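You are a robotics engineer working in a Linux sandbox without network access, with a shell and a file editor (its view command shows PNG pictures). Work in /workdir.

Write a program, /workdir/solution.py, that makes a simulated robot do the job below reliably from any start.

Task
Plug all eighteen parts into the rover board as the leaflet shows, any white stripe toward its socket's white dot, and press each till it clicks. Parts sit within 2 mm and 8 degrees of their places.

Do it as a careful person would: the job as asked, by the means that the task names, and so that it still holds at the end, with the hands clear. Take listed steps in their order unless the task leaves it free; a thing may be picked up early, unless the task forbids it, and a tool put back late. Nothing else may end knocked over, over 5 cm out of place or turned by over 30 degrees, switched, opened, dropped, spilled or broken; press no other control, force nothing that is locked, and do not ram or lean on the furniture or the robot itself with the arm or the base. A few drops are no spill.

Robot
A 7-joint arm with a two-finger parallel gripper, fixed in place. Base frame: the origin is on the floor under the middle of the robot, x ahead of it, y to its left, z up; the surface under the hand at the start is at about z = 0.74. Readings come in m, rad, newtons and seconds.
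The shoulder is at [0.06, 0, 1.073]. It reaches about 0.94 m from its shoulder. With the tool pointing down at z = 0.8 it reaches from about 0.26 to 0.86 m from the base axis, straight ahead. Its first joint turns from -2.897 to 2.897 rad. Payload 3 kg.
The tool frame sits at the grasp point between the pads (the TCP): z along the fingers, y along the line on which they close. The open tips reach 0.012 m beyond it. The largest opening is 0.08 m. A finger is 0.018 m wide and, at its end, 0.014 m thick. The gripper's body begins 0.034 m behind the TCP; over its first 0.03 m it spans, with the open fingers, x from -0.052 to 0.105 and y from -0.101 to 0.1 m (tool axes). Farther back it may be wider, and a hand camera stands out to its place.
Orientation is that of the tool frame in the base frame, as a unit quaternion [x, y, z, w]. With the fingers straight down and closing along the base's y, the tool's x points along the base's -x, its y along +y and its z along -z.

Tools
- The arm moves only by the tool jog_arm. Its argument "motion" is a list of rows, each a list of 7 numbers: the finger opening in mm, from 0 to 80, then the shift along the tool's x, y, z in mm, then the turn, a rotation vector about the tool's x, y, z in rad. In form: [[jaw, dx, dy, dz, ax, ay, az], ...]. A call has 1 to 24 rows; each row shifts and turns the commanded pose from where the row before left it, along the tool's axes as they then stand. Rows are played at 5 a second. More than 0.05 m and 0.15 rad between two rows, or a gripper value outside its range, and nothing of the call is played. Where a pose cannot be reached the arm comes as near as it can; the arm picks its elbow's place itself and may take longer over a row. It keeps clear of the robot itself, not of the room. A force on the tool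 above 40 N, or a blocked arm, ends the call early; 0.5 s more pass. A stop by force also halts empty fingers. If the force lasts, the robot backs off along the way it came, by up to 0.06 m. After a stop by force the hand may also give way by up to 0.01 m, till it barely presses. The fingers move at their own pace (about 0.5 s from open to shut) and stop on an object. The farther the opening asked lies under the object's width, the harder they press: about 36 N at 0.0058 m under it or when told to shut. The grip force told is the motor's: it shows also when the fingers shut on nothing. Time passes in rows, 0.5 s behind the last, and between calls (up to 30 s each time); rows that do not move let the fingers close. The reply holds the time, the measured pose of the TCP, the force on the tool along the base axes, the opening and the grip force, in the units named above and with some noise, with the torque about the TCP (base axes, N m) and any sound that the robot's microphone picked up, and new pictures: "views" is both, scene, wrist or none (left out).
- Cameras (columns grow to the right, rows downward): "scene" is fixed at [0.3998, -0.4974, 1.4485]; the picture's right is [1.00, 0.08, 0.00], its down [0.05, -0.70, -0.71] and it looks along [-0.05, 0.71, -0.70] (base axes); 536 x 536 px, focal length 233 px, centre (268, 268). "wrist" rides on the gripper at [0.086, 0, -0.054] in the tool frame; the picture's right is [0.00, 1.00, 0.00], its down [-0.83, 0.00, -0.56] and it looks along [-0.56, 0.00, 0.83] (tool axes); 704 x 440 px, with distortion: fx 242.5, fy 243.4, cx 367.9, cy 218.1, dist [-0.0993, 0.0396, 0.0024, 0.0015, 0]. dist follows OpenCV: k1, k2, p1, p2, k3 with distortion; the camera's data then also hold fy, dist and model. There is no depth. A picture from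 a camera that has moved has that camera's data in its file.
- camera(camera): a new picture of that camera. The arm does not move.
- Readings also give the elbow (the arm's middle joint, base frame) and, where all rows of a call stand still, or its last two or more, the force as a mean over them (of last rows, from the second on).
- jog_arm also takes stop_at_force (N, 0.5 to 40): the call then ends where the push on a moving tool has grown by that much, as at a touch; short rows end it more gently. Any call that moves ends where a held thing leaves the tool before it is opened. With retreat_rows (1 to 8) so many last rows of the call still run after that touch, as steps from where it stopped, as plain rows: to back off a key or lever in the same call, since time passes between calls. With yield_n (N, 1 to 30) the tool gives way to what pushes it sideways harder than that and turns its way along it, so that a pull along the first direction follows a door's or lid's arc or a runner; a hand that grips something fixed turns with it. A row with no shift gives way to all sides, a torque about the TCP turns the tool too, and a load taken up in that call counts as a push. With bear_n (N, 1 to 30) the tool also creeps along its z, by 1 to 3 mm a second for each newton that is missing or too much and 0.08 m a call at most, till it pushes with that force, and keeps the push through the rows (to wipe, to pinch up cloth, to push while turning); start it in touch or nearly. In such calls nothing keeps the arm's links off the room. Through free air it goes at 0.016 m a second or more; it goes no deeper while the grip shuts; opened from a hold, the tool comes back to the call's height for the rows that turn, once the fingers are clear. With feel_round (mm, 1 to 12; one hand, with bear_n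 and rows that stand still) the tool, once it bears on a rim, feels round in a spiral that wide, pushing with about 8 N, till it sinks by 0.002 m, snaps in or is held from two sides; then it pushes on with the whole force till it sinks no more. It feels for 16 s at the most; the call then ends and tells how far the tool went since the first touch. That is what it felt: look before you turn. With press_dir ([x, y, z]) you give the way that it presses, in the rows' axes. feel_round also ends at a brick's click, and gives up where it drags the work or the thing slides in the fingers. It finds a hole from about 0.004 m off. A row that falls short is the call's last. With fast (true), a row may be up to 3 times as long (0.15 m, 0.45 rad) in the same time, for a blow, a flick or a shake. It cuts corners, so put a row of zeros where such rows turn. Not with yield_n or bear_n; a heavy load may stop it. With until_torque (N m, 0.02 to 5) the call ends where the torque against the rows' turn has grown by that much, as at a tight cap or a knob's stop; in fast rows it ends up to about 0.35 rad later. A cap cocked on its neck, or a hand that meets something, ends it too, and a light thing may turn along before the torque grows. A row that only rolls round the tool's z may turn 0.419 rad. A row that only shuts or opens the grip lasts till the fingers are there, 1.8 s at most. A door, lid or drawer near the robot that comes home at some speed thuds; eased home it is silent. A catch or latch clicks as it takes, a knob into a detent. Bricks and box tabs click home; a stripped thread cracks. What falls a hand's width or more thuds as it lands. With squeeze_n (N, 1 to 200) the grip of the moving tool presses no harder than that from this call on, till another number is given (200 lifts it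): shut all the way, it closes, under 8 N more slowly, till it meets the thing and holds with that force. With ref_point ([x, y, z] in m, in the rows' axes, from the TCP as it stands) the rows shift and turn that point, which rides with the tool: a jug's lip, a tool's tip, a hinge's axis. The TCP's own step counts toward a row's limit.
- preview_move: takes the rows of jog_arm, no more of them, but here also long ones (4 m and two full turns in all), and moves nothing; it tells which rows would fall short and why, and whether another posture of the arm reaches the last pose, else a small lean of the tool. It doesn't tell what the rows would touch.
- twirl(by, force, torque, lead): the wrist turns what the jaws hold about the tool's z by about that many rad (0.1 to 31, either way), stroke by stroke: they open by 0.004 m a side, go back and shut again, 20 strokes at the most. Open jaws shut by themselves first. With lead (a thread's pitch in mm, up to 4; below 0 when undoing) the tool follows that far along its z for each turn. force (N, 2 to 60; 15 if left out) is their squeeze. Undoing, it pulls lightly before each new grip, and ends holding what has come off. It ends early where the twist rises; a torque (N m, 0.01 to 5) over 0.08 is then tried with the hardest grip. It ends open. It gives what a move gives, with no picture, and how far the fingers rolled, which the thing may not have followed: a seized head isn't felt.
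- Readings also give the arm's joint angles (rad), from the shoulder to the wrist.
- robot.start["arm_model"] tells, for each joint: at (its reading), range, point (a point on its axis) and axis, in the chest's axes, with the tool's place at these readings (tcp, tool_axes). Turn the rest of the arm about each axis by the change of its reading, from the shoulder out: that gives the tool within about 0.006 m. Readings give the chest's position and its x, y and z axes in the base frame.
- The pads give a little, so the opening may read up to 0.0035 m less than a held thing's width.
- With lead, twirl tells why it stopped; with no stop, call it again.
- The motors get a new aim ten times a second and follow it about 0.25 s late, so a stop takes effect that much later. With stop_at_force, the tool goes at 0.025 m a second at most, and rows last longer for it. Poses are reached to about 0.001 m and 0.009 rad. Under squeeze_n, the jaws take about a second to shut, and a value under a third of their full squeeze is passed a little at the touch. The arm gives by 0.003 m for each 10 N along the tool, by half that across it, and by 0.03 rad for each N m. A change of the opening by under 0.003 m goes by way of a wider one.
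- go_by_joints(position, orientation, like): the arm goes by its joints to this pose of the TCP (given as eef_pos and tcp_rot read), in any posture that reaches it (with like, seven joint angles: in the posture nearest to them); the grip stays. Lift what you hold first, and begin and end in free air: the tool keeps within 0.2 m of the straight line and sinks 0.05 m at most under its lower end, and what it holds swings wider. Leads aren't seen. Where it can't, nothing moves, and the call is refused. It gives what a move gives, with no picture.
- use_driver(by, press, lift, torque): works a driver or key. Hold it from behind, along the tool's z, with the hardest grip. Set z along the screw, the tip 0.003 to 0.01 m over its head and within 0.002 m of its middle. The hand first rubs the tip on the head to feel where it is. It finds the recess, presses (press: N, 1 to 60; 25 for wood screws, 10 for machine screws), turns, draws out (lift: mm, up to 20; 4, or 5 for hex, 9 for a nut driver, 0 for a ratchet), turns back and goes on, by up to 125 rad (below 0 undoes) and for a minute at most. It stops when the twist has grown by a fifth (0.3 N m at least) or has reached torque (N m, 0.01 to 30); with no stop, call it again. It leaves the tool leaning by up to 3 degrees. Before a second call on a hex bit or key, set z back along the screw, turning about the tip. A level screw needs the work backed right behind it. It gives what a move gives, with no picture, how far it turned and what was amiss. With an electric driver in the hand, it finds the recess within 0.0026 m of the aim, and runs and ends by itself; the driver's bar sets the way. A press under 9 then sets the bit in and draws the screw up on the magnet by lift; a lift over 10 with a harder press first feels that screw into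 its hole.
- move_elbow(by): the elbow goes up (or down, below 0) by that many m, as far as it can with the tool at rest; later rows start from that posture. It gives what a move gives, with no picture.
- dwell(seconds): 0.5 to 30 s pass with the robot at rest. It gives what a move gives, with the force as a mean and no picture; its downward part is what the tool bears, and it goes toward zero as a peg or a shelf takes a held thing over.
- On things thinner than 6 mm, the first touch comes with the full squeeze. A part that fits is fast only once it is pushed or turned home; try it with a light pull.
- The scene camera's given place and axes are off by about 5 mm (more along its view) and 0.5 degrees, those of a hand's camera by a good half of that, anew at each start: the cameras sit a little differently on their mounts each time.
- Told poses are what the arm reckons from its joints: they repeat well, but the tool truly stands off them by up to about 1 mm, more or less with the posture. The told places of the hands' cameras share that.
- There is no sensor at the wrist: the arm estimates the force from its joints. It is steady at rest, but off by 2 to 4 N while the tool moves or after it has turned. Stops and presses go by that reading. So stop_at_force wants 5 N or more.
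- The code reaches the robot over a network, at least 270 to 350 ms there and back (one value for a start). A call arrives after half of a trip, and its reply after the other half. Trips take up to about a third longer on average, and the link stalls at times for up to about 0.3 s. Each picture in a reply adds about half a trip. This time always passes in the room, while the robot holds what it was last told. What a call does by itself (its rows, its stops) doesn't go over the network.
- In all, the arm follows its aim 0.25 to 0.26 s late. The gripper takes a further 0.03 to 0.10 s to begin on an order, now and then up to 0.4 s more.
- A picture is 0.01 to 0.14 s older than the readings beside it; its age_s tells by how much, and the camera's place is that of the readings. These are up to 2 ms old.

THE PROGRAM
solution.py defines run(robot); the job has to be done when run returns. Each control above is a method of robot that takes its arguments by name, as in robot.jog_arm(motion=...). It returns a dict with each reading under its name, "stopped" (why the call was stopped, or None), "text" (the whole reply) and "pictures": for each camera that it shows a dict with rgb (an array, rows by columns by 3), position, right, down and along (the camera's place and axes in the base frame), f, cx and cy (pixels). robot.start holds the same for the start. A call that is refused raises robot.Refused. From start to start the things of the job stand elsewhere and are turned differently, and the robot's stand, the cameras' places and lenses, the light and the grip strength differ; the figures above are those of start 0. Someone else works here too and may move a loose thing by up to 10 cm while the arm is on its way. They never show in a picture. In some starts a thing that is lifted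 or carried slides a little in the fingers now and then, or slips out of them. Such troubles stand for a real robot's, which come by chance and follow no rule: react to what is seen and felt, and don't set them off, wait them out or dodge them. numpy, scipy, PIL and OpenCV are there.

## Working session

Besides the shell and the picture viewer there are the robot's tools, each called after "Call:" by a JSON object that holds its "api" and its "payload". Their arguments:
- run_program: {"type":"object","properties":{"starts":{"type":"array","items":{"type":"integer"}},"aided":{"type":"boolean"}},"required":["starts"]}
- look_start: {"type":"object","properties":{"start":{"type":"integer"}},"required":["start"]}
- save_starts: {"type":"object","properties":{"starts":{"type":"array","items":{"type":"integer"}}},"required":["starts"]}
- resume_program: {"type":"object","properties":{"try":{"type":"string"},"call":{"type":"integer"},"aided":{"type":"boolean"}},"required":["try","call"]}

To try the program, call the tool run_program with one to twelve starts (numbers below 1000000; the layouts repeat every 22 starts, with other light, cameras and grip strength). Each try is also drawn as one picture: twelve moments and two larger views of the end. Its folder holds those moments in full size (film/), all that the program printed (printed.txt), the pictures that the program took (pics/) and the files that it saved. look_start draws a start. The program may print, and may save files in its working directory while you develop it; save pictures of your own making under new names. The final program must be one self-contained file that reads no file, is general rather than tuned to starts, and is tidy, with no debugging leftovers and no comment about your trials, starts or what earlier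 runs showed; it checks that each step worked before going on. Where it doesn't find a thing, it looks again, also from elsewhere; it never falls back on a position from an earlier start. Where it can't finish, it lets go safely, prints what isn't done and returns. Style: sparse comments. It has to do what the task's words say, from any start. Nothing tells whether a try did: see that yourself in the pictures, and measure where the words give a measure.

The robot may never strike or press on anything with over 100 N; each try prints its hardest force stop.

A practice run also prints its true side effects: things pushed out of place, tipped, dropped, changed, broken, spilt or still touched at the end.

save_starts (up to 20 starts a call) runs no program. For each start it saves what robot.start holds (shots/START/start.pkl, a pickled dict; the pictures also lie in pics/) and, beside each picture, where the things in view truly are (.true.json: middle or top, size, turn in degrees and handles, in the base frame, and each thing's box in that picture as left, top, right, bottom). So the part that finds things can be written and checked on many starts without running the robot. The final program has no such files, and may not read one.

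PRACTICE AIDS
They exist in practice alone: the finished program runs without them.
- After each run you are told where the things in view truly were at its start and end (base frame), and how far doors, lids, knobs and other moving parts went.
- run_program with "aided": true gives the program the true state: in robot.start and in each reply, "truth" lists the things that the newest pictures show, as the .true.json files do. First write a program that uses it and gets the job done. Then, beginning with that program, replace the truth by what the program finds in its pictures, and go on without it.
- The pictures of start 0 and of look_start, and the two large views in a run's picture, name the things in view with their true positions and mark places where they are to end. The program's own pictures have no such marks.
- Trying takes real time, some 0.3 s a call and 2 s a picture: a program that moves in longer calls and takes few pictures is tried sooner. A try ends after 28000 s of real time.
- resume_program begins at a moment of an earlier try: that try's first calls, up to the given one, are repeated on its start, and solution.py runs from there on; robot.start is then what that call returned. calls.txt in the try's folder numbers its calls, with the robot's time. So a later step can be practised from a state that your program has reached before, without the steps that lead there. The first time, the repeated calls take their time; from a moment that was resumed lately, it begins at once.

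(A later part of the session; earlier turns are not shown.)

Call:
{"api": "run_program", "payload": {"starts": [4,6,7,8,9,10,11,12,2,17], "aided": true}}

```text
start 4: the program ran to its end; ended at 2246 s after 946 calls; force stops 0; side effects: none; picture: runs/025_start4/film.png
truly, at the start (base frame, m): controller module middle [0.348, 0.515, 0.757], turned -122.0 degrees; gyro module middle [0.455, 0.189, 0.748], turned 155.0 degrees; radio module middle [0.614, 0.328, 0.752], turned -48.0 degrees; regulator module middle [0.525, 0.323, 0.751], turned -34.0 degrees; motor driver module middle [0.409, 0.322, 0.758], turned 141.0 degrees; relay middle [0.45, 0.359, 0.755], turned 111.0 degrees; terminal plug middle [0.593, 0.182, 0.75], turned 140.0 degrees; terminal plug middle [0.35, 0.252, 0.75], turned -114.0 degrees; brown fuse middle [0.345, 0.351, 0.757], turned 143.0 degrees; red fuse middle [0.655, 0.274, 0.75], turned 70.0 degrees; thumb nut middle [0.712, 0.059, 0.822], turned -58.0 degrees; scrap tray middle [0.572, 0.075, 0.751], turned -58.0 degrees; red bridge middle [0.761, -0.018, 0.81], turned -58.0 degrees; stripped gear middle [0.743, 0.01, 0.781], turned -58.0 degrees; round horn middle [0.778, -0.046, 0.826], turned -58.0 degrees; blue gear middle [0.761, -0.018, 0.792], turned -58.0 degrees
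truly, at the end (base frame, m): controller module middle [0.412, 0.575, 0.773], turned -58.0 degrees; gyro module middle [0.444, 0.525, 0.772], turned -57.0 degrees; radio module middle [0.47, 0.484, 0.777], turned -58.0 degrees; regulator module middle [0.496, 0.443, 0.775], turned -57.0 degrees; buzzer module middle [0.517, 0.409, 0.773], turned -58.0 degrees; motor driver module middle [0.514, 0.507, 0.775], turned -58.0 degrees; motor driver module middle [0.447, 0.614, 0.775], turned -58.0 degrees; motor driver module middle [0.492, 0.543, 0.776], turned -58.0 degrees; motor driver module middle [0.47, 0.579, 0.775], turned -58.0 degrees; relay middle [0.56, 0.436, 0.775], turned -57.0 degrees; relay middle [0.538, 0.471, 0.775], turned -58.0 degrees; terminal plug middle [0.558, 0.534, 0.773], turned -58.0 degrees; terminal plug middle [0.49, 0.642, 0.774], turned -58.0 degrees; terminal plug middle [0.512, 0.606, 0.774], turned -58.0 degrees; terminal plug middle [0.535, 0.57, 0.773], turned -58.0 degrees; brown fuse middle [0.589, 0.503, 0.773], turned 122.0 degrees
nspect [302. -98.   9.] gyro [ 302. -100.    8.] tilt 2 fit 0.80 truth d[ 0.   1.3 -0.1] tilt 0 3
[842 2021s r2050]  plan PLUG c0.0 axy slant 0 pick 2 goal 0 lv1 hold 0.58 -> [-32. -50.  32.] tilt 0 
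[851 2044s r2061]  picked w 15.8/16.6
[853 2052s r2069]  hold fit [ 0.   0.8  0.7  0.1 -0.   0.1] w 15.8 truth d[0.2 0.6 1.3] tilt 1
[871 2079s r2092]  press True 8.1/0 6.8/1 5.7/2 5.0/4 4.7/5 4.2/7 4.0/9 3.3/11 3.2/11 2.7/11 2.4/11 0.7/11* 0.0/10 -0.1/6 -0.2/2 xy [-0.4 -0.5]
[873 2082s r2097]  seated GYRO True 1 [ 1.5  0.3  1.6 -1.  -0.2  0.7] truth d[0.1 1.1 0.2] tilt 0
[873 2082s r2097] ==== RADIO
[877 2097s r2110]  inspect [226. -11.  12.] radio [226. -11.  12.] tilt 0 fit 0.63 truth d[-1.   1.1  0.1] tilt 0 2
[878 2097s r2112]  plan PLUG c0.0 axy slant 0 pick 0 goal 0 lv1 hold 0.57 -> [ 17. -50.  35.] tilt 0 
[886 2114s r2122]  picked w 15.8/16.3
[887 2117s r2126]  hold fit [-0.   0.5  0.3  0.1  0.2 -0.2] w 15.8 truth d[-0.   0.4  1. ] tilt 0
[903 2142s r2146]  press True 7.5/0 6.3/2 5.2/3 4.8/5 3.9/7 3.8/8 3.4/8 3.3/8 2.9/10 2.7/11 0.4/9* 0.4/3 0.4/1 xy [ 0.3 -0.4]
[905 2145s r2151]  seated RADIO True 1 [ 0.3  0.2  0.9 -0.3  0.4  0. ] truth d[-0.3  1.3  1.6] tilt 0
[905 2145s r2151] ==== 5 V
[909 2162s r2167]  inspect [183. -89.  10.] regulator [183. -89.  11.] tilt 0 fit 0.72 truth d[-0.4  1.   0.1] tilt 0 1
[910 2162s r2170]  plan PLUG c0.0 axy slant 0 pick 0 goal 0 lv1 hold 0.56 -> [ 65. -50.  34.] tilt 0 
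[918 2181s r2180]  picked w 16.6/17.2
[919 2184s r2183]  hold fit [ 0.   0.8  0.6  0.2  0.  -0. ] w 16.6 truth d[0.2 0.6 0.4] tilt 0
[936 2209s r2201]  press True 7.4/0 6.7/0 5.1/3 4.7/5 4.1/7 3.6/7 3.6/7 2.9/9 2.7/10 2.2/11 2.1/11 -0.3/8* -0.3/3 -0.3/2 xy [-0.2 -0.2]
[938 2213s r2205]  seated 5 V True 1 [ 1.4  0.8  0.9 -0.2 -1.1  0.6] truth d[0.2 1.5 0.9] tilt 0
[944 2236s r2224]  seated 15 A True 3 [-0.4  0.1 -0.4  4.8  0.2 -2. ] truth d[-1.2  1.5  0. ] tilt 4
[945 2244s r2232] end rss 279 cpu 351
final MOTOR 1 [-1.4  1.3  0.4] tilt 3 | MOTOR 2 [-1.2  0.8  0.4] tilt 2 | MOTOR 3 [-0.5  1.1 -0.6] tilt 0 | MOTOR 4 [ 0.2  1.4 -0.6] tilt 0 | 7.5 A [-1.1  1.3  0. ] tilt 1 | 10 A  | 15 A  | DRIVE 1 [-0.6  1.  -0. ] tilt 1 | DRIVE 2 [-0.8  1.9 -0. ] tilt 1 | DRIVE 3 [-0.6  1.3  1. ] tilt 0 | DRIVE 4 [-0.4  0.8 -0. ] tilt 3 | K1 [-1.1  1.9  0.5] tilt 0 | K2 [0.2 1.9 0.5] tilt 0 | MCU [-0.3  0.6  0.7] tilt 1 | GYRO [0.1 1.1 0.2] tilt 0 | RADIO [-0.3  1.3  1.6] tilt 0 | 5 V [0.2 1.5 0.9] tilt 0 | BUZZER [0.2 1.1 0.5] tilt 0
all eighteen parts are plugged in

start 6: the program ran to its end; ended at 3794 s after 1206 calls; force stops 0; side effects: rb driver0 on the floor; picture: runs/025_start6/film.png
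truly, at the start (base frame, m): controller module middle [0.204, 0.715, 0.756], turned 103.0 degrees; gyro module middle [0.206, 0.6, 0.755], turned -134.0 degrees; radio module middle [0.175, 0.492, 0.752], turned -121.0 degrees; regulator module middle [0.398, 0.263, 0.749], turned 178.0 degrees; buzzer module middle [0.257, 0.76, 0.749], turned -134.0 degrees; motor driver module middle [0.302, 0.6, 0.748], turned 114.0 degrees; motor driver module middle [0.086, 0.74, 0.751], turned 141.0 degrees; motor driver module middle [0.419, 0.424, 0.751], turned -56.0 degrees; motor driver module middle [0.569, 0.417, 0.751], turned -164.0 degrees; relay middle [0.239, 0.417, 0.751], turned 155.0 degrees; relay middle [0.184, 0.795, 0.751], turned 82.0 degrees; terminal plug middle [0.315, 0.817, 0.75], turned -16.0 degrees; terminal plug middle [0.328, 0.271, 0.75], turned -17.0 degrees; terminal plug middle [0.158, 0.572, 0.757], turned -36.0 degrees; terminal plug middle [0.207, 0.547, 0.753], turned -134.0 degrees; brown fuse middle [0.157, 0.679, 0.757], turned -37.0 degrees
truly, at the end (base frame, m): controller module middle [0.342, 0.646, 0.773], turned -58.0 degrees; gyro module middle [0.373, 0.597, 0.772], turned -58.0 degrees; radio module middle [0.399, 0.555, 0.776], turned -57.0 degrees; regulator module middle [0.425, 0.515, 0.774], turned -57.0 degrees; buzzer module middle [0.447, 0.48, 0.773], turned 122.0 degrees; motor driver module middle [0.399, 0.649, 0.776], turned -58.0 degrees; motor driver module middle [0.377, 0.684, 0.775], turned -58.0 degrees; motor driver module middle [0.421, 0.614, 0.776], turned -57.0 degrees; relay middle [0.489, 0.507, 0.775], turned -58.0 degrees; relay middle [0.467, 0.541, 0.775], turned -57.0 degrees; terminal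 plug middle [0.442, 0.676, 0.774], turned -58.0 degrees; terminal plug middle [0.419, 0.713, 0.774], turned -57.0 degrees; terminal plug middle [0.464, 0.641, 0.774], turned -58.0 degrees; terminal plug middle [0.487, 0.606, 0.773], turned -57.0 degrees; brown fuse middle [0.518, 0.574, 0.773], turned -58.0 degrees; red fuse middle [0.54, 0.54, 0.773], turned -58.0 degrees
[85. 48. 24.] tilt 89 fit 1.07  1
15 A: no way to grip it
[1095 3336s r3536]  inspect [85. 48. 24.] blue fuse [85. 47. 25.] tilt 89 fit 1.01  1
15 A: no way to grip it
[1101 3357s r3554]  inspect [85. 47. 25.] blue fuse [85. 48. 24.] tilt 90 fit 1.13  1
15 A: no way to grip it
[1107 3377s r3575]  inspect [85. 48. 24.] blue fuse [85. 47. 24.] tilt 91 fit 1.08  1
15 A: no way to grip it
[1113 3402s r3595]  inspect [85. 47. 24.] blue fuse [85. 47. 25.] tilt 89 fit 1.11  1
15 A: no way to grip it
[1120 3430s r3616]  inspect [85. 47. 25.] blue fuse [85. 47. 24.] tilt 88 fit 0.96  1
15 A: no way to grip it
[1126 3451s r3634]  inspect [85. 47. 24.] blue fuse [85. 47. 24.] tilt 86 fit 1.00  1
15 A: no way to grip it
[1132 3473s r3653]  inspect [85. 47. 24.] blue fuse [86. 47. 24.] tilt 89 fit 1.08  1
15 A: no way to grip it
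[1138 3496s r3673]  inspect [86. 47. 24.] blue fuse [85. 47. 24.] tilt 88 fit 1.01  1
15 A: no way to grip it
[1145 3524s r3701]  inspect [85. 47. 24.] blue fuse [85. 47. 25.] tilt 89 fit 1.03  1
15 A: no way to grip it
[1151 3553s r3722]  inspect [85. 47. 25.] blue fuse [86. 47. 24.] tilt 88 fit 1.11  1
15 A: no way to grip it
[1154 3564s r3726] ==== DRIVE 4
[1169 3600s r3814] survey 1 holder [  -3. -185.    7.] [   5. -292.] [-384. -120.] [ 32.7 150.8] blue fuse [86. 47. 24.] tilt 88 fit 1.11 MISSING Counter({'motor driver': 1})
[1184 3666s r3917] survey 2 holder [  -3. -185.    7.] [   5. -292.] [-384. -120.] [ 32.7 150.8] blue fuse [86. 47. 24.] tilt 88 fit 1.11; terminal plug [-37.  93.   3.] tilt 130 fit 0.39 MISSING Counter({'motor driver': 1})
[1198 3730s r3999] survey 2 holder [  -3. -185.    7.] [   5. -292.] [-384. -120.] [ 32.7 150.8] blue fuse [86. 47. 24.] tilt 88 fit 1.11; terminal plug [22. 79. 10.] tilt 139 fit 0.35 MISSING Counter({'motor driver': 1})
[1204 3782s r4018]  seated BUZZER True 3 [-0.   0.4  0.2  0.4  5.3  0.6] truth d[1.1 0.8 0.5] tilt 6
[1205 3791s r4022] end rss 283 cpu 1271
final MOTOR 1 [-1.1  0.2  0.4] tilt 3 | MOTOR 2 [ 0.5 -0.   0.4] tilt 0 | MOTOR 3 [-0.2 -0.1  0.4] tilt 1 | MOTOR 4 [-0.3  0.8 -0.6] tilt 1 | 7.5 A [-0.7  0.2  0. ] tilt 4 | 10 A  | 15 A  | DRIVE 1 [ 1.1  0.2 -0. ] tilt 0 | DRIVE 2 [0.4 0.2 1. ] tilt 1 | DRIVE 3 [-0.2  0.2  1. ] tilt 1 | DRIVE 4 [-42.2   0.2   1. ] tilt 1 | K1 [0.1 0.2 0.5] tilt 0 | K2 [0.6 0.8 0.5] tilt 3 | MCU [0.6 0.3 0.7] tilt 3 | GYRO [-0.4  0.5  0.2] tilt 0 | RADIO [0.  0.1 0.6] tilt 1 | 5 V [-0.3  0.8 -0.1] tilt 0 | BUZZER [1.1 0.8 0.5] tilt 6
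not done: 15 A, DRIVE 4

start 7: the program ran to its end; ended at 2186 s after 898 calls; force stops 0; side effects: none; picture: runs/025_start7/film.png
truly, at the start (base frame, m): controller module middle [0.504, 0.218, 0.749], turned 51.0 degrees; gyro module middle [0.238, 0.726, 0.748], turned -28.0 degrees; radio module middle [0.498, 0.438, 0.752], turned 18.0 degrees; regulator module middle [0.635, 0.234, 0.751], turned 157.0 degrees; buzzer module middle [0.333, 0.554, 0.755], turned -62.0 degrees; motor driver module middle [0.418, 0.557, 0.748], turned -62.0 degrees; motor driver module middle [0.532, 0.323, 0.758], turned -138.0 degrees; motor driver module middle [0.373, 0.375, 0.758], turned 138.0 degrees; relay middle [0.525, 0.389, 0.748], turned 166.0 degrees; relay middle [0.357, 0.649, 0.751], turned 56.0 degrees; terminal plug middle [0.418, 0.385, 0.757], turned 26.0 degrees; terminal plug middle [0.359, 0.723, 0.75], turned -47.0 degrees; terminal plug middle [0.465, 0.159, 0.75], turned -30.0 degrees; brown fuse middle [0.301, 0.498, 0.75], turned 80.0 degrees; red fuse middle [0.652, 0.399, 0.75], turned 86.0 degrees; blue fuse middle [0.372, 0.516, 0.757], turned 121.0 degrees
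truly, at the end (base frame, m): controller module middle [0.448, 0.611, 0.772], turned -58.0 degrees; gyro module middle [0.479, 0.561, 0.772], turned -58.0 degrees; radio module middle [0.505, 0.52, 0.776], turned -58.0 degrees; regulator module middle [0.531, 0.479, 0.774], turned -58.0 degrees; buzzer module middle [0.552, 0.445, 0.773], turned 123.0 degrees; motor driver module middle [0.55, 0.543, 0.775], turned -58.0 degrees; motor driver module middle [0.528, 0.578, 0.774], turned -58.0 degrees; motor driver module middle [0.482, 0.65, 0.775], turned -58.0 degrees; motor driver module middle [0.505, 0.614, 0.775], turned -58.0 degrees; relay middle [0.595, 0.472, 0.775], turned -58.0 degrees; relay middle [0.573, 0.506, 0.775], turned -58.0 degrees; terminal plug middle [0.57, 0.605, 0.774], turned -58.0 degrees; terminal plug middle [0.526, 0.677, 0.773], turned -58.0 degrees; terminal plug middle [0.548, 0.641, 0.774], turned -58.0 degrees; terminal plug middle [0.593, 0.57, 0.774], turned -58.0 degrees; brown fuse middle [0.625, 0.539, 0.773], turned -57.0 degrees
 [-0.3  0.3  0.5 -0.4 -0.1  0.5] truth d[ 0.8  0.7 -0.4] tilt 3
[787 1931s r1969] ==== GYRO
[791 1948s r1983]  inspect [-300. -166.    8.] gyro [-300. -166.    8.] tilt 1 fit 0.87 truth d[ 0.9  0.  -0.4] tilt 0 3
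[792 1948s r1985]  plan PLUG c0.0 axy slant 0 pick 1 goal 0 lv1 hold 0.58 -> [-32. -50.  32.] tilt 0 
[801 1973s r1995]  picked w 16.0/16.6
[802 1976s r1999]  hold fit [ 0.1  0.4  0.3  0.  -0.2  0.1] w 16.0 truth d[0.8 0.2 0.4] tilt 0
[820 2003s r2018]  press True 7.2/0 6.3/1 5.2/2 5.0/4 4.5/6 3.8/7 3.8/7 3.2/9 3.1/10 2.6/11 2.6/11 0.0/10* 0.0/5 0.0/3 0.0/2 xy [ 0.1 -0.1]
[822 2007s r2021]  seated GYRO True 1 [ 1.5  0.5  1.8  0.4 -0.  -0.5] truth d[0.6 0.3 0.1] tilt 0
[822 2007s r2021] ==== RADIO
[826 2023s r2037]  inspect [  82. -100.   12.] radio [  82. -100.   12.] tilt 0 fit 0.55 truth d[ 0.7  0.9 -0.3] tilt 0 2
[827 2023s r2041]  plan PLUG c0.7 axy slant 0 pick 0 goal 0 lv0 hold 0.57 -> [ 17. -50.  36.] tilt 0 
[836 2042s r2051]  picked w 16.0/16.3
[837 2046s r2055]  hold fit [ 0.   0.5 -0.3  0.1 -0.1  0.1] w 16.0 truth d[ 0.4 -0.2  0.6] tilt 0
[853 2071s r2074]  press True 7.4/0 6.6/1 5.9/2 5.4/4 4.6/6 4.5/7 4.0/7 3.5/8 3.1/10 1.5/8* 0.5/7 0.5/3 0.5/1 xy [0.3 0.1]
[855 2075s r2077]  seated RADIO True 1 [ 0.3  0.4  0.4 -1.   1.  -0.5] truth d[0.2 0.5 0.5] tilt 0
[855 2075s r2077] ==== 5 V
[859 2090s r2090]  inspect [327. -92.  10.] regulator [327. -92.  11.] tilt 0 fit 0.72 truth d[1.3 0.4 0.3] tilt 0 1
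[860 2090s r2091]  plan PLUG c0.0 axy slant 0 pick 0 goal 0 lv1 hold 0.56 -> [ 65. -50.  34.] tilt 0 
[869 2113s r2103]  picked w 16.9/17.2
[871 2120s r2109]  hold fit [-0.   0.2 -1.5  0.   0.1 -0. ] w 16.9 truth d[-1.2 -0.1 -1.3] tilt 1
[888 2146s r2129]  press True 7.7/0 7.2/2 7.3/3 6.9/7 6.8/6 6.4/9 6.1/11 5.7/11 4.4/10 4.3/11 2.2/9* 1.5/9 1.4/5 1.4/2 xy [1.7 0.1]
[890 2150s r2132]  seated 5 V True 1 [ 0.5  0.3  0.7 -0.3  0.1  0.1] truth d[ 0.7  0.6 -0.2] tilt 1
[897 2184s r2162] end rss 280 cpu 319
final MOTOR 1 [ 0.5  0.9 -0.7] tilt 1 | MOTOR 2 [0.7 0.3 0.3] tilt 0 | MOTOR 3 [ 0.9 -0.2  0.3] tilt 2 | MOTOR 4 [0.7 0.6 0.3] tilt 0 | 7.5 A [ 0.   1.4 -0.1] tilt 1 | 10 A  | 15 A  | DRIVE 1 [-0.1  0.3 -0.1] tilt 1 | DRIVE 2 [ 0.6  0.6 -0.1] tilt 0 | DRIVE 3 [ 1.3  0.8 -1.1] tilt 0 | DRIVE 4 [ 0.7  0.8 -0.1] tilt 1 | K1 [0.3 0.6 0.4] tilt 0 | K2 [0.7 1.1 0.4] tilt 1 | MCU [ 0.8  0.7 -0.4] tilt 3 | GYRO [0.6 0.3 0.1] tilt 0 | RADIO [0.2 0.5 0.5] tilt 0 | 5 V [ 0.7  0.6 -0.2] tilt 1 | BUZZER [0.7 0.3 0.4] tilt 4
all eighteen parts are plugged in

start 8: the program ran to its end; ended at 1567 s after 693 calls; force stops 0; side effects: none; picture: runs/025_start8/film.png
truly, at the start (base frame, m): controller module middle [0.253, 0.52, 0.757], turned -113.0 degrees; gyro module middle [0.192, 0.633, 0.755], turned -63.0 degrees; radio module middle [0.358, 0.213, 0.752], turned -18.0 degrees; regulator module middle [0.535, 0.386, 0.751], turned 147.0 degrees; buzzer module middle [0.108, 0.716, 0.749], turned 57.0 degrees; motor driver module middle [0.294, 0.753, 0.751], turned -125.0 degrees; motor driver module middle [0.356, 0.32, 0.758], turned -163.0 degrees; motor driver module middle [0.078, 0.756, 0.751], turned -59.0 degrees; motor driver module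 middle [0.49, 0.375, 0.751], turned -165.0 degrees; relay middle [0.24, 0.395, 0.751], turned -88.0 degrees; relay middle [0.565, 0.434, 0.751], turned 119.0 degrees; terminal plug middle [0.297, 0.416, 0.757], turned 137.0 degrees; terminal plug middle [0.107, 0.599, 0.75], turned 75.0 degrees; terminal plug middle [0.158, 0.838, 0.75], turned -178.0 degrees; terminal plug middle [0.183, 0.479, 0.75], turned -169.0 degrees; brown fuse middle [0.166, 0.524, 0.75], turned 168.0 degrees
truly, at the end (base frame, m): controller module middle [0.342, 0.646, 0.773], turned -59.0 degrees; gyro module middle [0.373, 0.597, 0.772], turned -59.0 degrees; radio module middle [0.399, 0.555, 0.776], turned -58.0 degrees; regulator module middle [0.425, 0.515, 0.775], turned -58.0 degrees; buzzer module middle [0.446, 0.481, 0.772], turned 121.0 degrees; motor driver module middle [0.399, 0.649, 0.776], turned -58.0 degrees; motor driver module middle [0.422, 0.614, 0.775], turned -58.0 degrees; motor driver module middle [0.444, 0.578, 0.775], turned -58.0 degrees; motor driver module middle [0.376, 0.685, 0.775], turned -58.0 degrees; relay middle [0.489, 0.507, 0.775], turned -58.0 degrees; relay middle [0.467, 0.541, 0.775], turned -58.0 degrees; terminal plug middle [0.42, 0.712, 0.773], turned -58.0 degrees; terminal plug middle [0.487, 0.606, 0.773], turned -58.0 degrees; terminal plug middle [0.442, 0.677, 0.773], turned -58.0 degrees; terminal plug middle [0.464, 0.641, 0.773], turned -58.0 degrees; brown fuse middle [0.519, 0.574, 0.773], turned -58.0 degrees
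3 -1. ] truth d[ 0.8 -0.2  0.6] tilt 1
[583 1317s r1444] ==== GYRO
[587 1332s r1461]  inspect [-160. -184.   15.] gyro [-160. -184.   16.] tilt 1 fit 0.83 truth d[ 0.7 -0.2 -0.6] tilt 0 3
[588 1332s r1466]  plan PLUG c0.0 axy slant 0 pick 1 goal 0 lv1 hold 0.58 -> [-32. -50.  32.] tilt 0 
[598 1358s r1479]  picked w 15.7/16.6
[599 1361s r1483]  hold fit [-0.  -0.4 -0.6  0.1  0.1 -0. ] w 15.7 truth d[-0.2 -0.5 -0.6] tilt 2
[617 1389s r1504]  press True 8.0/0 6.5/1 6.1/3 5.7/6 5.4/9 5.3/10 5.1/10 4.8/9 3.8/11 3.4/11 1.2/10* 0.8/9 0.8/4 0.8/4 0.8/2 xy [0.4 0.1]
[619 1393s r1506]  seated GYRO True 1 [ 1.2 -0.1  1.4  1.1 -1.3 -1.3] truth d[-0.2 -0.2  0.2] tilt 2
[619 1393s r1506] ==== RADIO
[623 1408s r1521]  inspect [ 284. -267.   12.] radio [ 284. -267.   12.] tilt 1 fit 0.58 truth d[ 0.8 -0.5  0. ] tilt 0 2
[624 1408s r1524]  plan PLUG c0.0 axy slant 0 pick 1 goal 0 lv1 hold 0.57 -> [ 17. -50.  35.] tilt 0 
[632 1427s r1533]  picked w 15.7/16.3
[633 1431s r1537]  hold fit [-0.  -0.1 -0.2  0.   0.1  0.1] w 15.7 truth d[0.6 0.1 0.7] tilt 0
[649 1456s r1554]  press True 7.9/0 6.3/1 5.7/3 5.5/4 4.8/6 4.0/8 3.8/8 3.3/9 3.3/10 2.9/10 0.5/9* 0.5/4 0.5/2 xy [0.2 0.1]
[651 1459s r1557]  seated RADIO True 1 [-0.5  0.3  0.3  1.2 -0.1 -0.9] truth d[ 0.2 -0.6  0.5] tilt 0
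[651 1459s r1557] ==== 5 V
[655 1475s r1569]  inspect [232. -26.  11.] regulator [232. -26.  11.] tilt 1 fit 0.74 truth d[ 0.8 -0.2  0.2] tilt 0 1
[656 1475s r1571]  plan PLUG c0.0 axy slant 0 pick 1 goal 0 lv1 hold 0.56 -> [ 65. -50.  34.] tilt 0 
[665 1499s r1586]  picked w 16.8/17.2
[667 1506s r1593]  hold fit [-0.1 -0.2 -0.9 -0.2  0.1  0.1] w 16.8 truth d[-0.3 -0.9 -0.9] tilt 1
[683 1531s r1610]  press True 7.6/0 7.0/2 6.7/4 6.2/7 6.1/9 5.8/9 5.3/12 4.6/12 3.7/11 2.3/9* 1.4/8 1.2/4 1.2/2 xy [ 1.1 -0. ]
[685 1534s r1613]  seated 5 V True 1 [ 0.6  0.1  1.3 -0.2 -3.6 -0.3] truth d[-0.1 -0.   0.9] tilt 1
[692 1565s r1638] end rss 283 cpu 210
final MOTOR 1 [ 0.7 -0.  -0.6] tilt 0 | MOTOR 2 [ 0.  -0.1 -0.6] tilt 0 | MOTOR 3 [ 0.2 -0.7 -0.6] tilt 0 | MOTOR 4 [ 0.1  0.  -0.6] tilt 0 | 7.5 A [ 0.2  0.2 -0. ] tilt 1 | 10 A  | 15 A  | DRIVE 1 [ 0.  -0.6 -0.1] tilt 0 | DRIVE 2 [ 0.7 -0.4  0.9] tilt 0 | DRIVE 3 [ 0.6  0.3 -0.1] tilt 0 | DRIVE 4 [ 0.8 -0.3 -0.1] tilt 1 | K1 [ 0.4 -0.6  0.4] tilt 0 | K2 [ 0.9 -0.2  0.4] tilt 0 | MCU [ 0.8 -0.2  0.6] tilt 1 | GYRO [-0.2 -0.2  0.2] tilt 2 | RADIO [ 0.2 -0.6  0.5] tilt 0 | 5 V [-0.1 -0.   0.9] tilt 1 | BUZZER [-0.1 -0.4 -0.6] tilt 0
all eighteen parts are plugged in

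start 9: the program ran to its end; ended at 2054 s after 949 calls; force stops 1, the hardest at 40 N; side effects: none; picture: runs/025_start9/film.png
truly, at the start (base frame, m): controller module middle [0.677, -0.241, 0.749], turned -75.0 degrees; gyro module middle [0.556, 0.071, 0.755], turned 131.0 degrees; radio module middle [0.543, -0.196, 0.759], turned 171.0 degrees; regulator module middle [0.44, -0.098, 0.751], turned -173.0 degrees; buzzer module middle [0.588, 0.341, 0.749], turned 103.0 degrees; motor driver module middle [0.58, 0.208, 0.758], turned 80.0 degrees; motor driver module middle [0.422, -0.176, 0.748], turned -7.0 degrees; motor driver module middle [0.621, -0.203, 0.751], turned -35.0 degrees; motor driver module middle [0.532, -0.033, 0.758], turned -74.0 degrees; relay middle [0.471, 0.104, 0.75], turned -64.0 degrees; relay middle [0.698, 0.274, 0.751], turned 155.0 degrees; terminal plug middle [0.775, 0.159, 0.75], turned -13.0 degrees; terminal plug middle [0.663, 0.153, 0.75], turned 33.0 degrees; terminal plug middle [0.707, 0.181, 0.75], turned -125.0 degrees; terminal plug middle [0.494, -0.291, 0.75], turned -23.0 degrees; brown fuse middle [0.612, -0.265, 0.75], turned -147.0 degrees
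truly, at the end (base frame, m): controller module middle [0.698, 0.065, 0.773], turned -103.0 degrees; gyro module middle [0.686, 0.007, 0.772], turned -103.0 degrees; radio module middle [0.675, -0.04, 0.776], turned -104.0 degrees; regulator module middle [0.664, -0.087, 0.774], turned -103.0 degrees; buzzer module middle [0.656, -0.126, 0.774], turned 77.0 degrees; motor driver module middle [0.741, 0.027, 0.776], turned -103.0 degrees; motor driver module middle [0.723, -0.055, 0.776], turned -104.0 degrees; motor driver module middle [0.75, 0.068, 0.776], turned -103.0 degrees; motor driver module middle [0.732, -0.014, 0.774], turned -103.0 degrees; relay middle [0.704, -0.137, 0.775], turned -103.0 degrees; relay middle [0.713, -0.098, 0.775], turned -103.0 degrees; terminal plug middle [0.791, 0.015, 0.774], turned -103.0 degrees; terminal plug middle [0.8, 0.057, 0.773], turned -103.0 degrees; terminal plug middle [0.782, -0.025, 0.774], turned -103.0 degrees; terminal plug middle [0.772, -0.067, 0.774], turned -103.0 degrees; brown fuse middle [0.773, -0.111, 0.774], turned -103.0 degrees
.   15.] gyro [ -64. -190.   15.] tilt 1 fit 0.75 truth d[-0.8  0.7 -0.5] tilt 0 3
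[836 1802s r1914]  plan PLUG c0.0 axy slant 0 pick 1 goal 0 lv1 hold 0.58 -> [-32. -50.  32.] tilt 0 
[846 1831s r1928]  picked w 15.7/16.6
[847 1836s r1934]  hold fit [ 0.1 -0.   0.9 -0.1 -0.1  0.1] w 15.7 truth d[ 0.4 -0.2  1.4] tilt 3
[866 1864s r1954]  press True 6.9/0 6.0/0 4.9/1 4.2/3 3.8/5 3.7/6 2.9/8 2.3/8 2.1/9 0.4/8 -0.4/7* -0.5/7 -1.5/7 -1.5/3 -1.5/3 -1.5/2 xy [-0.7 -0.6]
[868 1868s r1957]  seated GYRO True 1 [ 1.7  0.4  0.9 -1.4 -1.2 -0.3] truth d[0.  1.4 0.2] tilt 2
[868 1868s r1957] ==== RADIO
[872 1883s r1970]  inspect [ 198. -143.   19.] radio [ 199. -143.   20.] tilt 1 fit 0.55 truth d[-0.8  0.7 -0.6] tilt 0 2
[873 1883s r1972]  plan PLUG c0.0 axy slant 0 pick 1 goal 0 lv1 hold 0.57 -> [ 17. -50.  35.] tilt 0 
[883 1906s r1985]  picked w 15.7/16.3
[884 1911s r1990]  hold fit [-0.   0.1 -0.3 -0.1 -0.  -0.2] w 15.7 truth d[-0.7  0.4  0.1] tilt 1
[901 1936s r2007]  press True 7.6/0 6.4/1 5.6/2 5.5/3 5.1/5 4.6/7 3.7/8 3.7/8 3.2/10 1.3/9* 1.2/8 0.3/8 0.3/3 0.3/2 xy [ 0.5 -0.2]
[903 1939s r2010]  seated RADIO True 1 [ 0.1  0.1  0.3 -0.3  0.1 -1.3] truth d[-0.7  1.2  0.5] tilt 1
[903 1939s r2010] ==== 5 V
[907 1954s r2021]  inspect [ 126. -265.   11.] regulator [ 126. -265.   11.] tilt 1 fit 0.68 truth d[-1.   0.3  0.2] tilt 0 1
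[908 1954s r2023]  plan PLUG c0.0 axy slant 0 pick 1 goal 0 lv1 hold 0.56 -> [ 65. -50.  34.] tilt 0 
[917 1975s r2033]  picked w 16.8/17.2
[918 1979s r2039]  hold fit [ 0.1  0.   1.6  0.1  0.1 -0. ] w 16.8 truth d[-0.3  0.3  0.6] tilt 0
[936 2005s r2058]  press True 7.6/0 6.6/1 5.4/3 5.0/4 4.1/5 3.6/8 3.6/8 3.1/9 2.8/10 2.4/10 0.5/8* 0.4/8 -0.6/8 -0.6/4 -0.6/2 xy [ 0.2 -0.5]
[938 2009s r2061]  seated 5 V True 1 [ 1.   0.7  0.8 -0.9 -0.6 -0.1] truth d[-0.5  1.  -0.1] tilt 0
[944 2032s r2078]  seated 10 A False 3 [ 0.7  1.1 -0.8  8.2 -1.2 -2.2] 
[948 2052s r2095] end rss 287 cpu 296
final MOTOR 1 [-1.2  0.3 -0.6] tilt 0 | MOTOR 2 [-0.3  0.9  0.4] tilt 0 | MOTOR 3 [-1.3  1.1  0.4] tilt 1 | MOTOR 4 [-0.1  0.8  0.4] tilt 0 | 7.5 A [-1.4  1.8  1. ] tilt 0 | 10 A  | 15 A  | DRIVE 1 [-0.8  0.1  0.9] tilt 0 | DRIVE 2 [-0.8  0.5  0.9] tilt 1 | DRIVE 3 [-0.8  0.9 -1.1] tilt 1 | DRIVE 4 [-0.8  1.3  0.9] tilt 0 | K1 [-0.7  1.2  0.4] tilt 0 | K2 [-0.7  1.1  0.4] tilt 0 | MCU [-0.2  0.1  0.6] tilt 0 | GYRO [0.  1.4 0.2] tilt 2 | RADIO [-0.7  1.2  0.5] tilt 1 | 5 V [-0.5  1.  -0.1] tilt 0 | BUZZER [-0.6  1.9  1.4] tilt 1
all eighteen parts are plugged in

start 10: the program ran to its end; ended at 2297 s after 1019 calls; force stops 1, the hardest at 40 N; side effects: none; picture: runs/025_start10/film.png
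truly, at the start (base frame, m): controller module middle [0.215, 0.395, 0.749], turned -62.0 degrees; gyro module middle [0.192, 0.786, 0.747], turned -53.0 degrees; radio module middle [0.167, 0.533, 0.759], turned 18.0 degrees; regulator module middle [0.17, 0.477, 0.751], turned -161.0 degrees; buzzer module middle [0.254, 0.678, 0.749], turned -134.0 degrees; motor driver module middle [0.227, 0.788, 0.751], turned 1.0 degrees; motor driver module middle [0.583, 0.39, 0.751], turned -2.0 degrees; motor driver module middle [0.315, 0.258, 0.751], turned -1.0 degrees; motor driver module middle [0.327, 0.303, 0.758], turned 121.0 degrees; relay middle [0.028, 0.748, 0.751], turned -136.0 degrees; relay middle [0.262, 0.477, 0.758], turned -104.0 degrees; terminal plug middle [0.283, 0.828, 0.75], turned 19.0 degrees; terminal plug middle [0.275, 0.524, 0.757], turned 164.0 degrees; terminal plug middle [0.066, 0.783, 0.75], turned -81.0 degrees; terminal plug middle [0.49, 0.486, 0.75], turned 44.0 degrees; brown fuse middle [0.122, 0.738, 0.757], turned 71.0 degrees
truly, at the end (base frame, m): controller module middle [0.307, 0.681, 0.772], turned -58.0 degrees; gyro module middle [0.338, 0.632, 0.772], turned -58.0 degrees; radio module middle [0.364, 0.59, 0.776], turned -58.0 degrees; regulator module middle [0.39, 0.55, 0.774], turned -58.0 degrees; buzzer module middle [0.411, 0.516, 0.773], turned 122.0 degrees; motor driver module middle [0.341, 0.72, 0.775], turned -58.0 degrees; motor driver module middle [0.364, 0.684, 0.775], turned -58.0 degrees; motor driver module middle [0.408, 0.614, 0.774], turned -58.0 degrees; motor driver module middle [0.386, 0.649, 0.774], turned -58.0 degrees; relay middle [0.453, 0.543, 0.775], turned -58.0 degrees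; relay middle [0.432, 0.577, 0.775], turned -58.0 degrees; terminal plug middle [0.407, 0.712, 0.773], turned -58.0 degrees; terminal plug middle [0.452, 0.641, 0.773], turned -58.0 degrees; terminal plug middle [0.429, 0.676, 0.773], turned -58.0 degrees; terminal plug middle [0.384, 0.747, 0.774], turned -58.0 degrees; brown fuse middle [0.483, 0.609, 0.773], turned 122.0 degrees
059s r2103]  inspect [281. -92.   9.] gyro [282. -92.   9.] tilt 1 fit 0.85 truth d[-0.1  1.5 -0.7] tilt 0 5
[912 2059s r2105]  plan PLUG c0.0 axy slant 0 pick 1 goal 0 lv1 hold 0.58 -> [-32. -50.  32.] tilt 0 
[921 2083s r2118]  picked w 15.8/16.6
[922 2087s r2123]  hold fit [-0.   0.7  0.5 -0.   0.2  0. ] w 15.8 truth d[0.2 1.  0.2] tilt 0
[938 2111s r2142]  press True 8.1/0 7.0/0 5.7/2 5.0/3 4.5/5 4.1/5 3.5/7 3.2/7 2.5/8 0.7/6* 0.2/6 -0.0/4 -0.0/2 xy [0.1 0. ]
[940 2114s r2145]  seated GYRO True 1 [ 1.3  0.2  1.6  0.2 -0.1  0. ] truth d[-0.1  1.5  0.2] tilt 1
[940 2114s r2145] ==== RADIO
[944 2130s r2161]  inspect [ -40. -247.   19.] radio [ -40. -247.   19.] tilt 0 fit 0.53 truth d[0.3 0.6 0. ] tilt 0 4
[945 2130s r2165]  plan PLUG c0.0 axy slant 0 pick 0 goal 0 lv1 hold 0.57 -> [ 17. -50.  35.] tilt 0 
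[955 2153s r2178]  picked w 15.8/16.3
[956 2157s r2184]  hold fit [ 0.   0.6  0.3  0.  -0.1 -0. ] w 15.8 truth d[1.2 1.5 0.9] tilt 0
[975 2185s r2206]  press True 7.1/0 6.3/1 5.1/2 4.7/3 4.1/5 4.0/7 3.7/8 3.2/8 2.4/9 2.3/10 0.4/9* 0.3/8 -0.5/8 -0.6/4 -0.6/3 -0.6/1 xy [-0.5 -0.2]
[977 2189s r2209]  seated RADIO True 1 [ 0.5  0.   0.2  0.5 -0.5 -0.5] truth d[0.3 1.2 0.5] tilt 0
[977 2189s r2209] ==== 5 V
[981 2205s r2222]  inspect [  10. -274.   11.] regulator [  10. -275.   11.] tilt 1 fit 0.72 truth d[-0.5  1.3  0.1] tilt 0 3
[982 2205s r2226]  plan PLUG c0.0 axy slant 0 pick 1 goal 0 lv1 hold 0.56 -> [ 65. -50.  34.] tilt 0 
[991 2230s r2238]  picked w 16.9/17.2
[992 2235s r2244]  hold fit [-0.   1.1 -0.9  0.1  0.1  0.1] w 16.9 truth d[-0.7  1.3 -0.8] tilt 0
[1009 2260s r2266]  press True 7.9/0 6.7/2 6.3/3 6.2/6 6.1/7 5.8/9 5.1/11 4.9/10 4.0/10 3.7/11 1.6/9* 0.7/9 0.7/4 0.7/2 xy [1.1 0.1]
[1011 2264s r2270]  seated 5 V True 1 [ 0.6  0.6  1.   0.7  0.6 -0.3] truth d[ 0.   1.9 -0.1] tilt 0
[1017 2287s r2290]  seated 10 A True 3 [-0.1  0.4 -0.5  5.8  0.1  0.3] 
[1018 2295s r2298] end rss 272 cpu 344
final MOTOR 1 [0.1 0.7 0.4] tilt 2 | MOTOR 2 [-0.1  1.5 -0.6] tilt 1 | MOTOR 3 [ 0.1  1.  -0.6] tilt 2 | MOTOR 4 [-0.   1.8 -0.6] tilt 0 | 7.5 A [-0.4  1.2 -0. ] tilt 1 | 10 A  | 15 A  | DRIVE 1 [ 0.   0.9 -0.1] tilt 1 | DRIVE 2 [ 0.7  1.2 -0.1] tilt 1 | DRIVE 3 [ 0.1  1.2 -1.1] tilt 4 | DRIVE 4 [-0.6  1.2 -1.1] tilt 1 | K1 [-0.5  1.8  0.4] tilt 1 | K2 [-0.5  1.5  0.4] tilt 0 | MCU [ 0.9  1.4 -0.4] tilt 0 | GYRO [-0.1  1.5  0.2] tilt 1 | RADIO [0.3 1.2 0.5] tilt 0 | 5 V [ 0.   1.9 -0.1] tilt 0 | BUZZER [-0.   1.5  0.4] tilt 1
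all eighteen parts are plugged in

start 11: the program ran to its end; ended at 1785 s after 780 calls; force stops 0; side effects: none; picture: runs/025_start11/film.png
truly, at the start (base frame, m): gyro module middle [0.509, 0.153, 0.748], turned -125.0 degrees; radio module middle [0.736, 0.281, 0.752], turned 135.0 degrees; regulator module middle [0.467, 0.216, 0.751], turned -86.0 degrees; buzzer module middle [0.445, 0.525, 0.756], turned -13.0 degrees; motor driver module middle [0.315, 0.449, 0.751], turned -150.0 degrees; motor driver module middle [0.566, 0.193, 0.758], turned -34.0 degrees; motor driver module middle [0.339, 0.613, 0.751], turned 51.0 degrees; motor driver module middle [0.544, 0.431, 0.753], turned 30.0 degrees; relay middle [0.405, 0.319, 0.751], turned -26.0 degrees; relay middle [0.363, 0.393, 0.751], turned -22.0 degrees; terminal plug middle [0.679, 0.112, 0.75], turned -173.0 degrees; terminal plug middle [0.472, 0.593, 0.75], turned 16.0 degrees; terminal plug middle [0.564, 0.381, 0.75], turned -68.0 degrees; brown fuse middle [0.581, 0.253, 0.75], turned 25.0 degrees; red fuse middle [0.501, 0.189, 0.75], turned 83.0 degrees; blue fuse middle [0.323, 0.568, 0.75], turned -82.0 degrees
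truly, at the end (base frame, m): controller module middle [0.554, 0.505, 0.774], turned -58.0 degrees; gyro module middle [0.585, 0.455, 0.772], turned -58.0 degrees; radio module middle [0.611, 0.414, 0.777], turned -58.0 degrees; regulator module middle [0.637, 0.373, 0.774], turned -58.0 degrees; buzzer module middle [0.659, 0.339, 0.773], turned 122.0 degrees; motor driver module middle [0.633, 0.473, 0.775], turned -58.0 degrees; motor driver module middle [0.589, 0.543, 0.774], turned -58.0 degrees; motor driver module middle [0.611, 0.508, 0.775], turned -58.0 degrees; motor driver module middle [0.656, 0.436, 0.775], turned -58.0 degrees; relay middle [0.68, 0.399, 0.775], turned -58.0 degrees; relay middle [0.701, 0.365, 0.775], turned -58.0 degrees; terminal plug middle [0.677, 0.499, 0.773], turned -58.0 degrees; terminal plug middle [0.699, 0.464, 0.774], turned -58.0 degrees; terminal plug middle [0.654, 0.535, 0.773], turned -58.0 degrees; terminal plug middle [0.632, 0.571, 0.773], turned -58.0 degrees; brown fuse middle [0.731, 0.432, 0.773], turned -58.0 degrees
 1566s r1640]  picked w 16.0/16.6
[687 1570s r1644]  hold fit [ 0.   0.7 -0.2  0.   0.   0.1] w 16.0 truth d[-1.3  0.4  0. ] tilt 0
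[703 1594s r1662]  press True 7.6/0 6.6/1 5.4/2 5.3/3 4.7/6 4.2/7 3.7/9 3.3/9 2.8/11 2.9/11 0.1/8* 0.1/4 0.1/2 xy [ 0.4 -0.2]
[705 1598s r1665]  seated GYRO True 1 [ 1.6  0.1  1.2  0.7 -0.8 -0.7] truth d[-1.3  0.7  0.1] tilt 0
[705 1598s r1665] ==== RADIO
[709 1615s r1680]  inspect [196. -15.  12.] radio [196. -14.  12.] tilt 0 fit 0.59 truth d[-1.6  1.2 -0. ] tilt 0 2
[710 1615s r1683]  plan PLUG c0.0 axy slant 0 pick 0 goal 0 lv1 hold 0.57 -> [ 17. -50.  36.] tilt 0 
[720 1642s r1694]  picked w 16.2/16.3
[722 1650s r1701]  hold fit [-0.   0.6 -0.9  0.   0.1 -0.1] w 16.2 truth d[-2.   0.6  0.3] tilt 0
[739 1676s r1719]  press True 7.7/0 6.7/2 6.1/3 5.7/5 5.1/7 4.2/8 4.0/8 3.7/9 3.7/9 1.7/9* 1.3/8 1.3/3 1.2/4 1.2/-1 xy [-0. -0.]
[741 1680s r1722]  seated RADIO True 1 [-0.2  0.4  0.8 -0.4  0.5 -0.8] truth d[-1.8  1.1  1.5] tilt 1
[741 1680s r1722] ==== 5 V
[745 1696s r1736]  inspect [ 108. -277.   11.] regulator [ 108. -277.   10.] tilt 1 fit 0.68 truth d[-1.3  1.1  0.6] tilt 0 1
[746 1696s r1738]  plan PLUG c0.0 axy slant 0 pick 1 goal 0 lv1 hold 0.56 -> [ 65. -50.  34.] tilt 0 
[754 1716s r1747]  picked w 17.0/17.2
[755 1719s r1751]  hold fit [ 0.   0.6 -0.6  0.   0.   0. ] w 17.0 truth d[-2.   0.8  0. ] tilt 0
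[770 1742s r1767]  press True 7.1/0 6.5/2 5.6/3 5.4/4 5.0/6 4.2/8 3.8/9 3.5/9 2.9/11 2.8/11 0.2/9* 0.1/2 xy [ 0.4 -0.2]
[772 1746s r1771]  seated 5 V True 1 [ 1.1  0.7  1.3 -0.6 -1.3  0. ] truth d[-1.2  1.5 -0.2] tilt 0
[778 1773s r1790]  seated 10 A True 3 [ 0.2  0.6 -0.5  6.7  0.7  1.6] truth d[-1.6  1.5 -0.1] tilt 4
[778 1773s r1791]  seated 15 A True 3 [ 0.2  0.1 -0.1 -5.7 -0.8  0.7] truth d[-1.6  1.9 -0.1] tilt 3
[778 1773s r1796]  seated DRIVE 4 True 3 [ 0.3  0.1  0.2  4.9  0.6 -0.8] truth d[-0.6  0.9 -0.1] tilt 4
[779 1782s r1803] end rss 267 cpu 252
final MOTOR 1 [-1.9  1.  -0.7] tilt 0 | MOTOR 2 [-1.7  0.6 -0.7] tilt 0 | MOTOR 3 [-1.   1.1 -0.7] tilt 0 | MOTOR 4 [-1.6  1.2  0.3] tilt 1 | 7.5 A [-1.6  1.6 -0.1] tilt 1 | 10 A  | 15 A  | DRIVE 1 [-0.9  0.7 -1.1] tilt 0 | DRIVE 2 [-1.6  0.9 -0.1] tilt 0 | DRIVE 3 [-2.2  1.  -0.1] tilt 0 | DRIVE 4 [-0.6  0.9 -0.1] tilt 4 | K1 [-0.6  1.7  0.4] tilt 0 | K2 [-0.6  1.5  0.4] tilt 1 | MCU [-1.2  0.9  1.6] tilt 0 | GYRO [-1.3  0.7  0.1] tilt 0 | RADIO [-1.8  1.1  1.5] tilt 1 | 5 V [-1.2  1.5 -0.2] tilt 0 | BUZZER [-0.8  2.1  0.4] tilt 1
all eighteen parts are plugged in

start 12: the program ran to its end; ended at 2496 s after 1108 calls; force stops 0; side effects: none; picture: runs/025_start12/film.png
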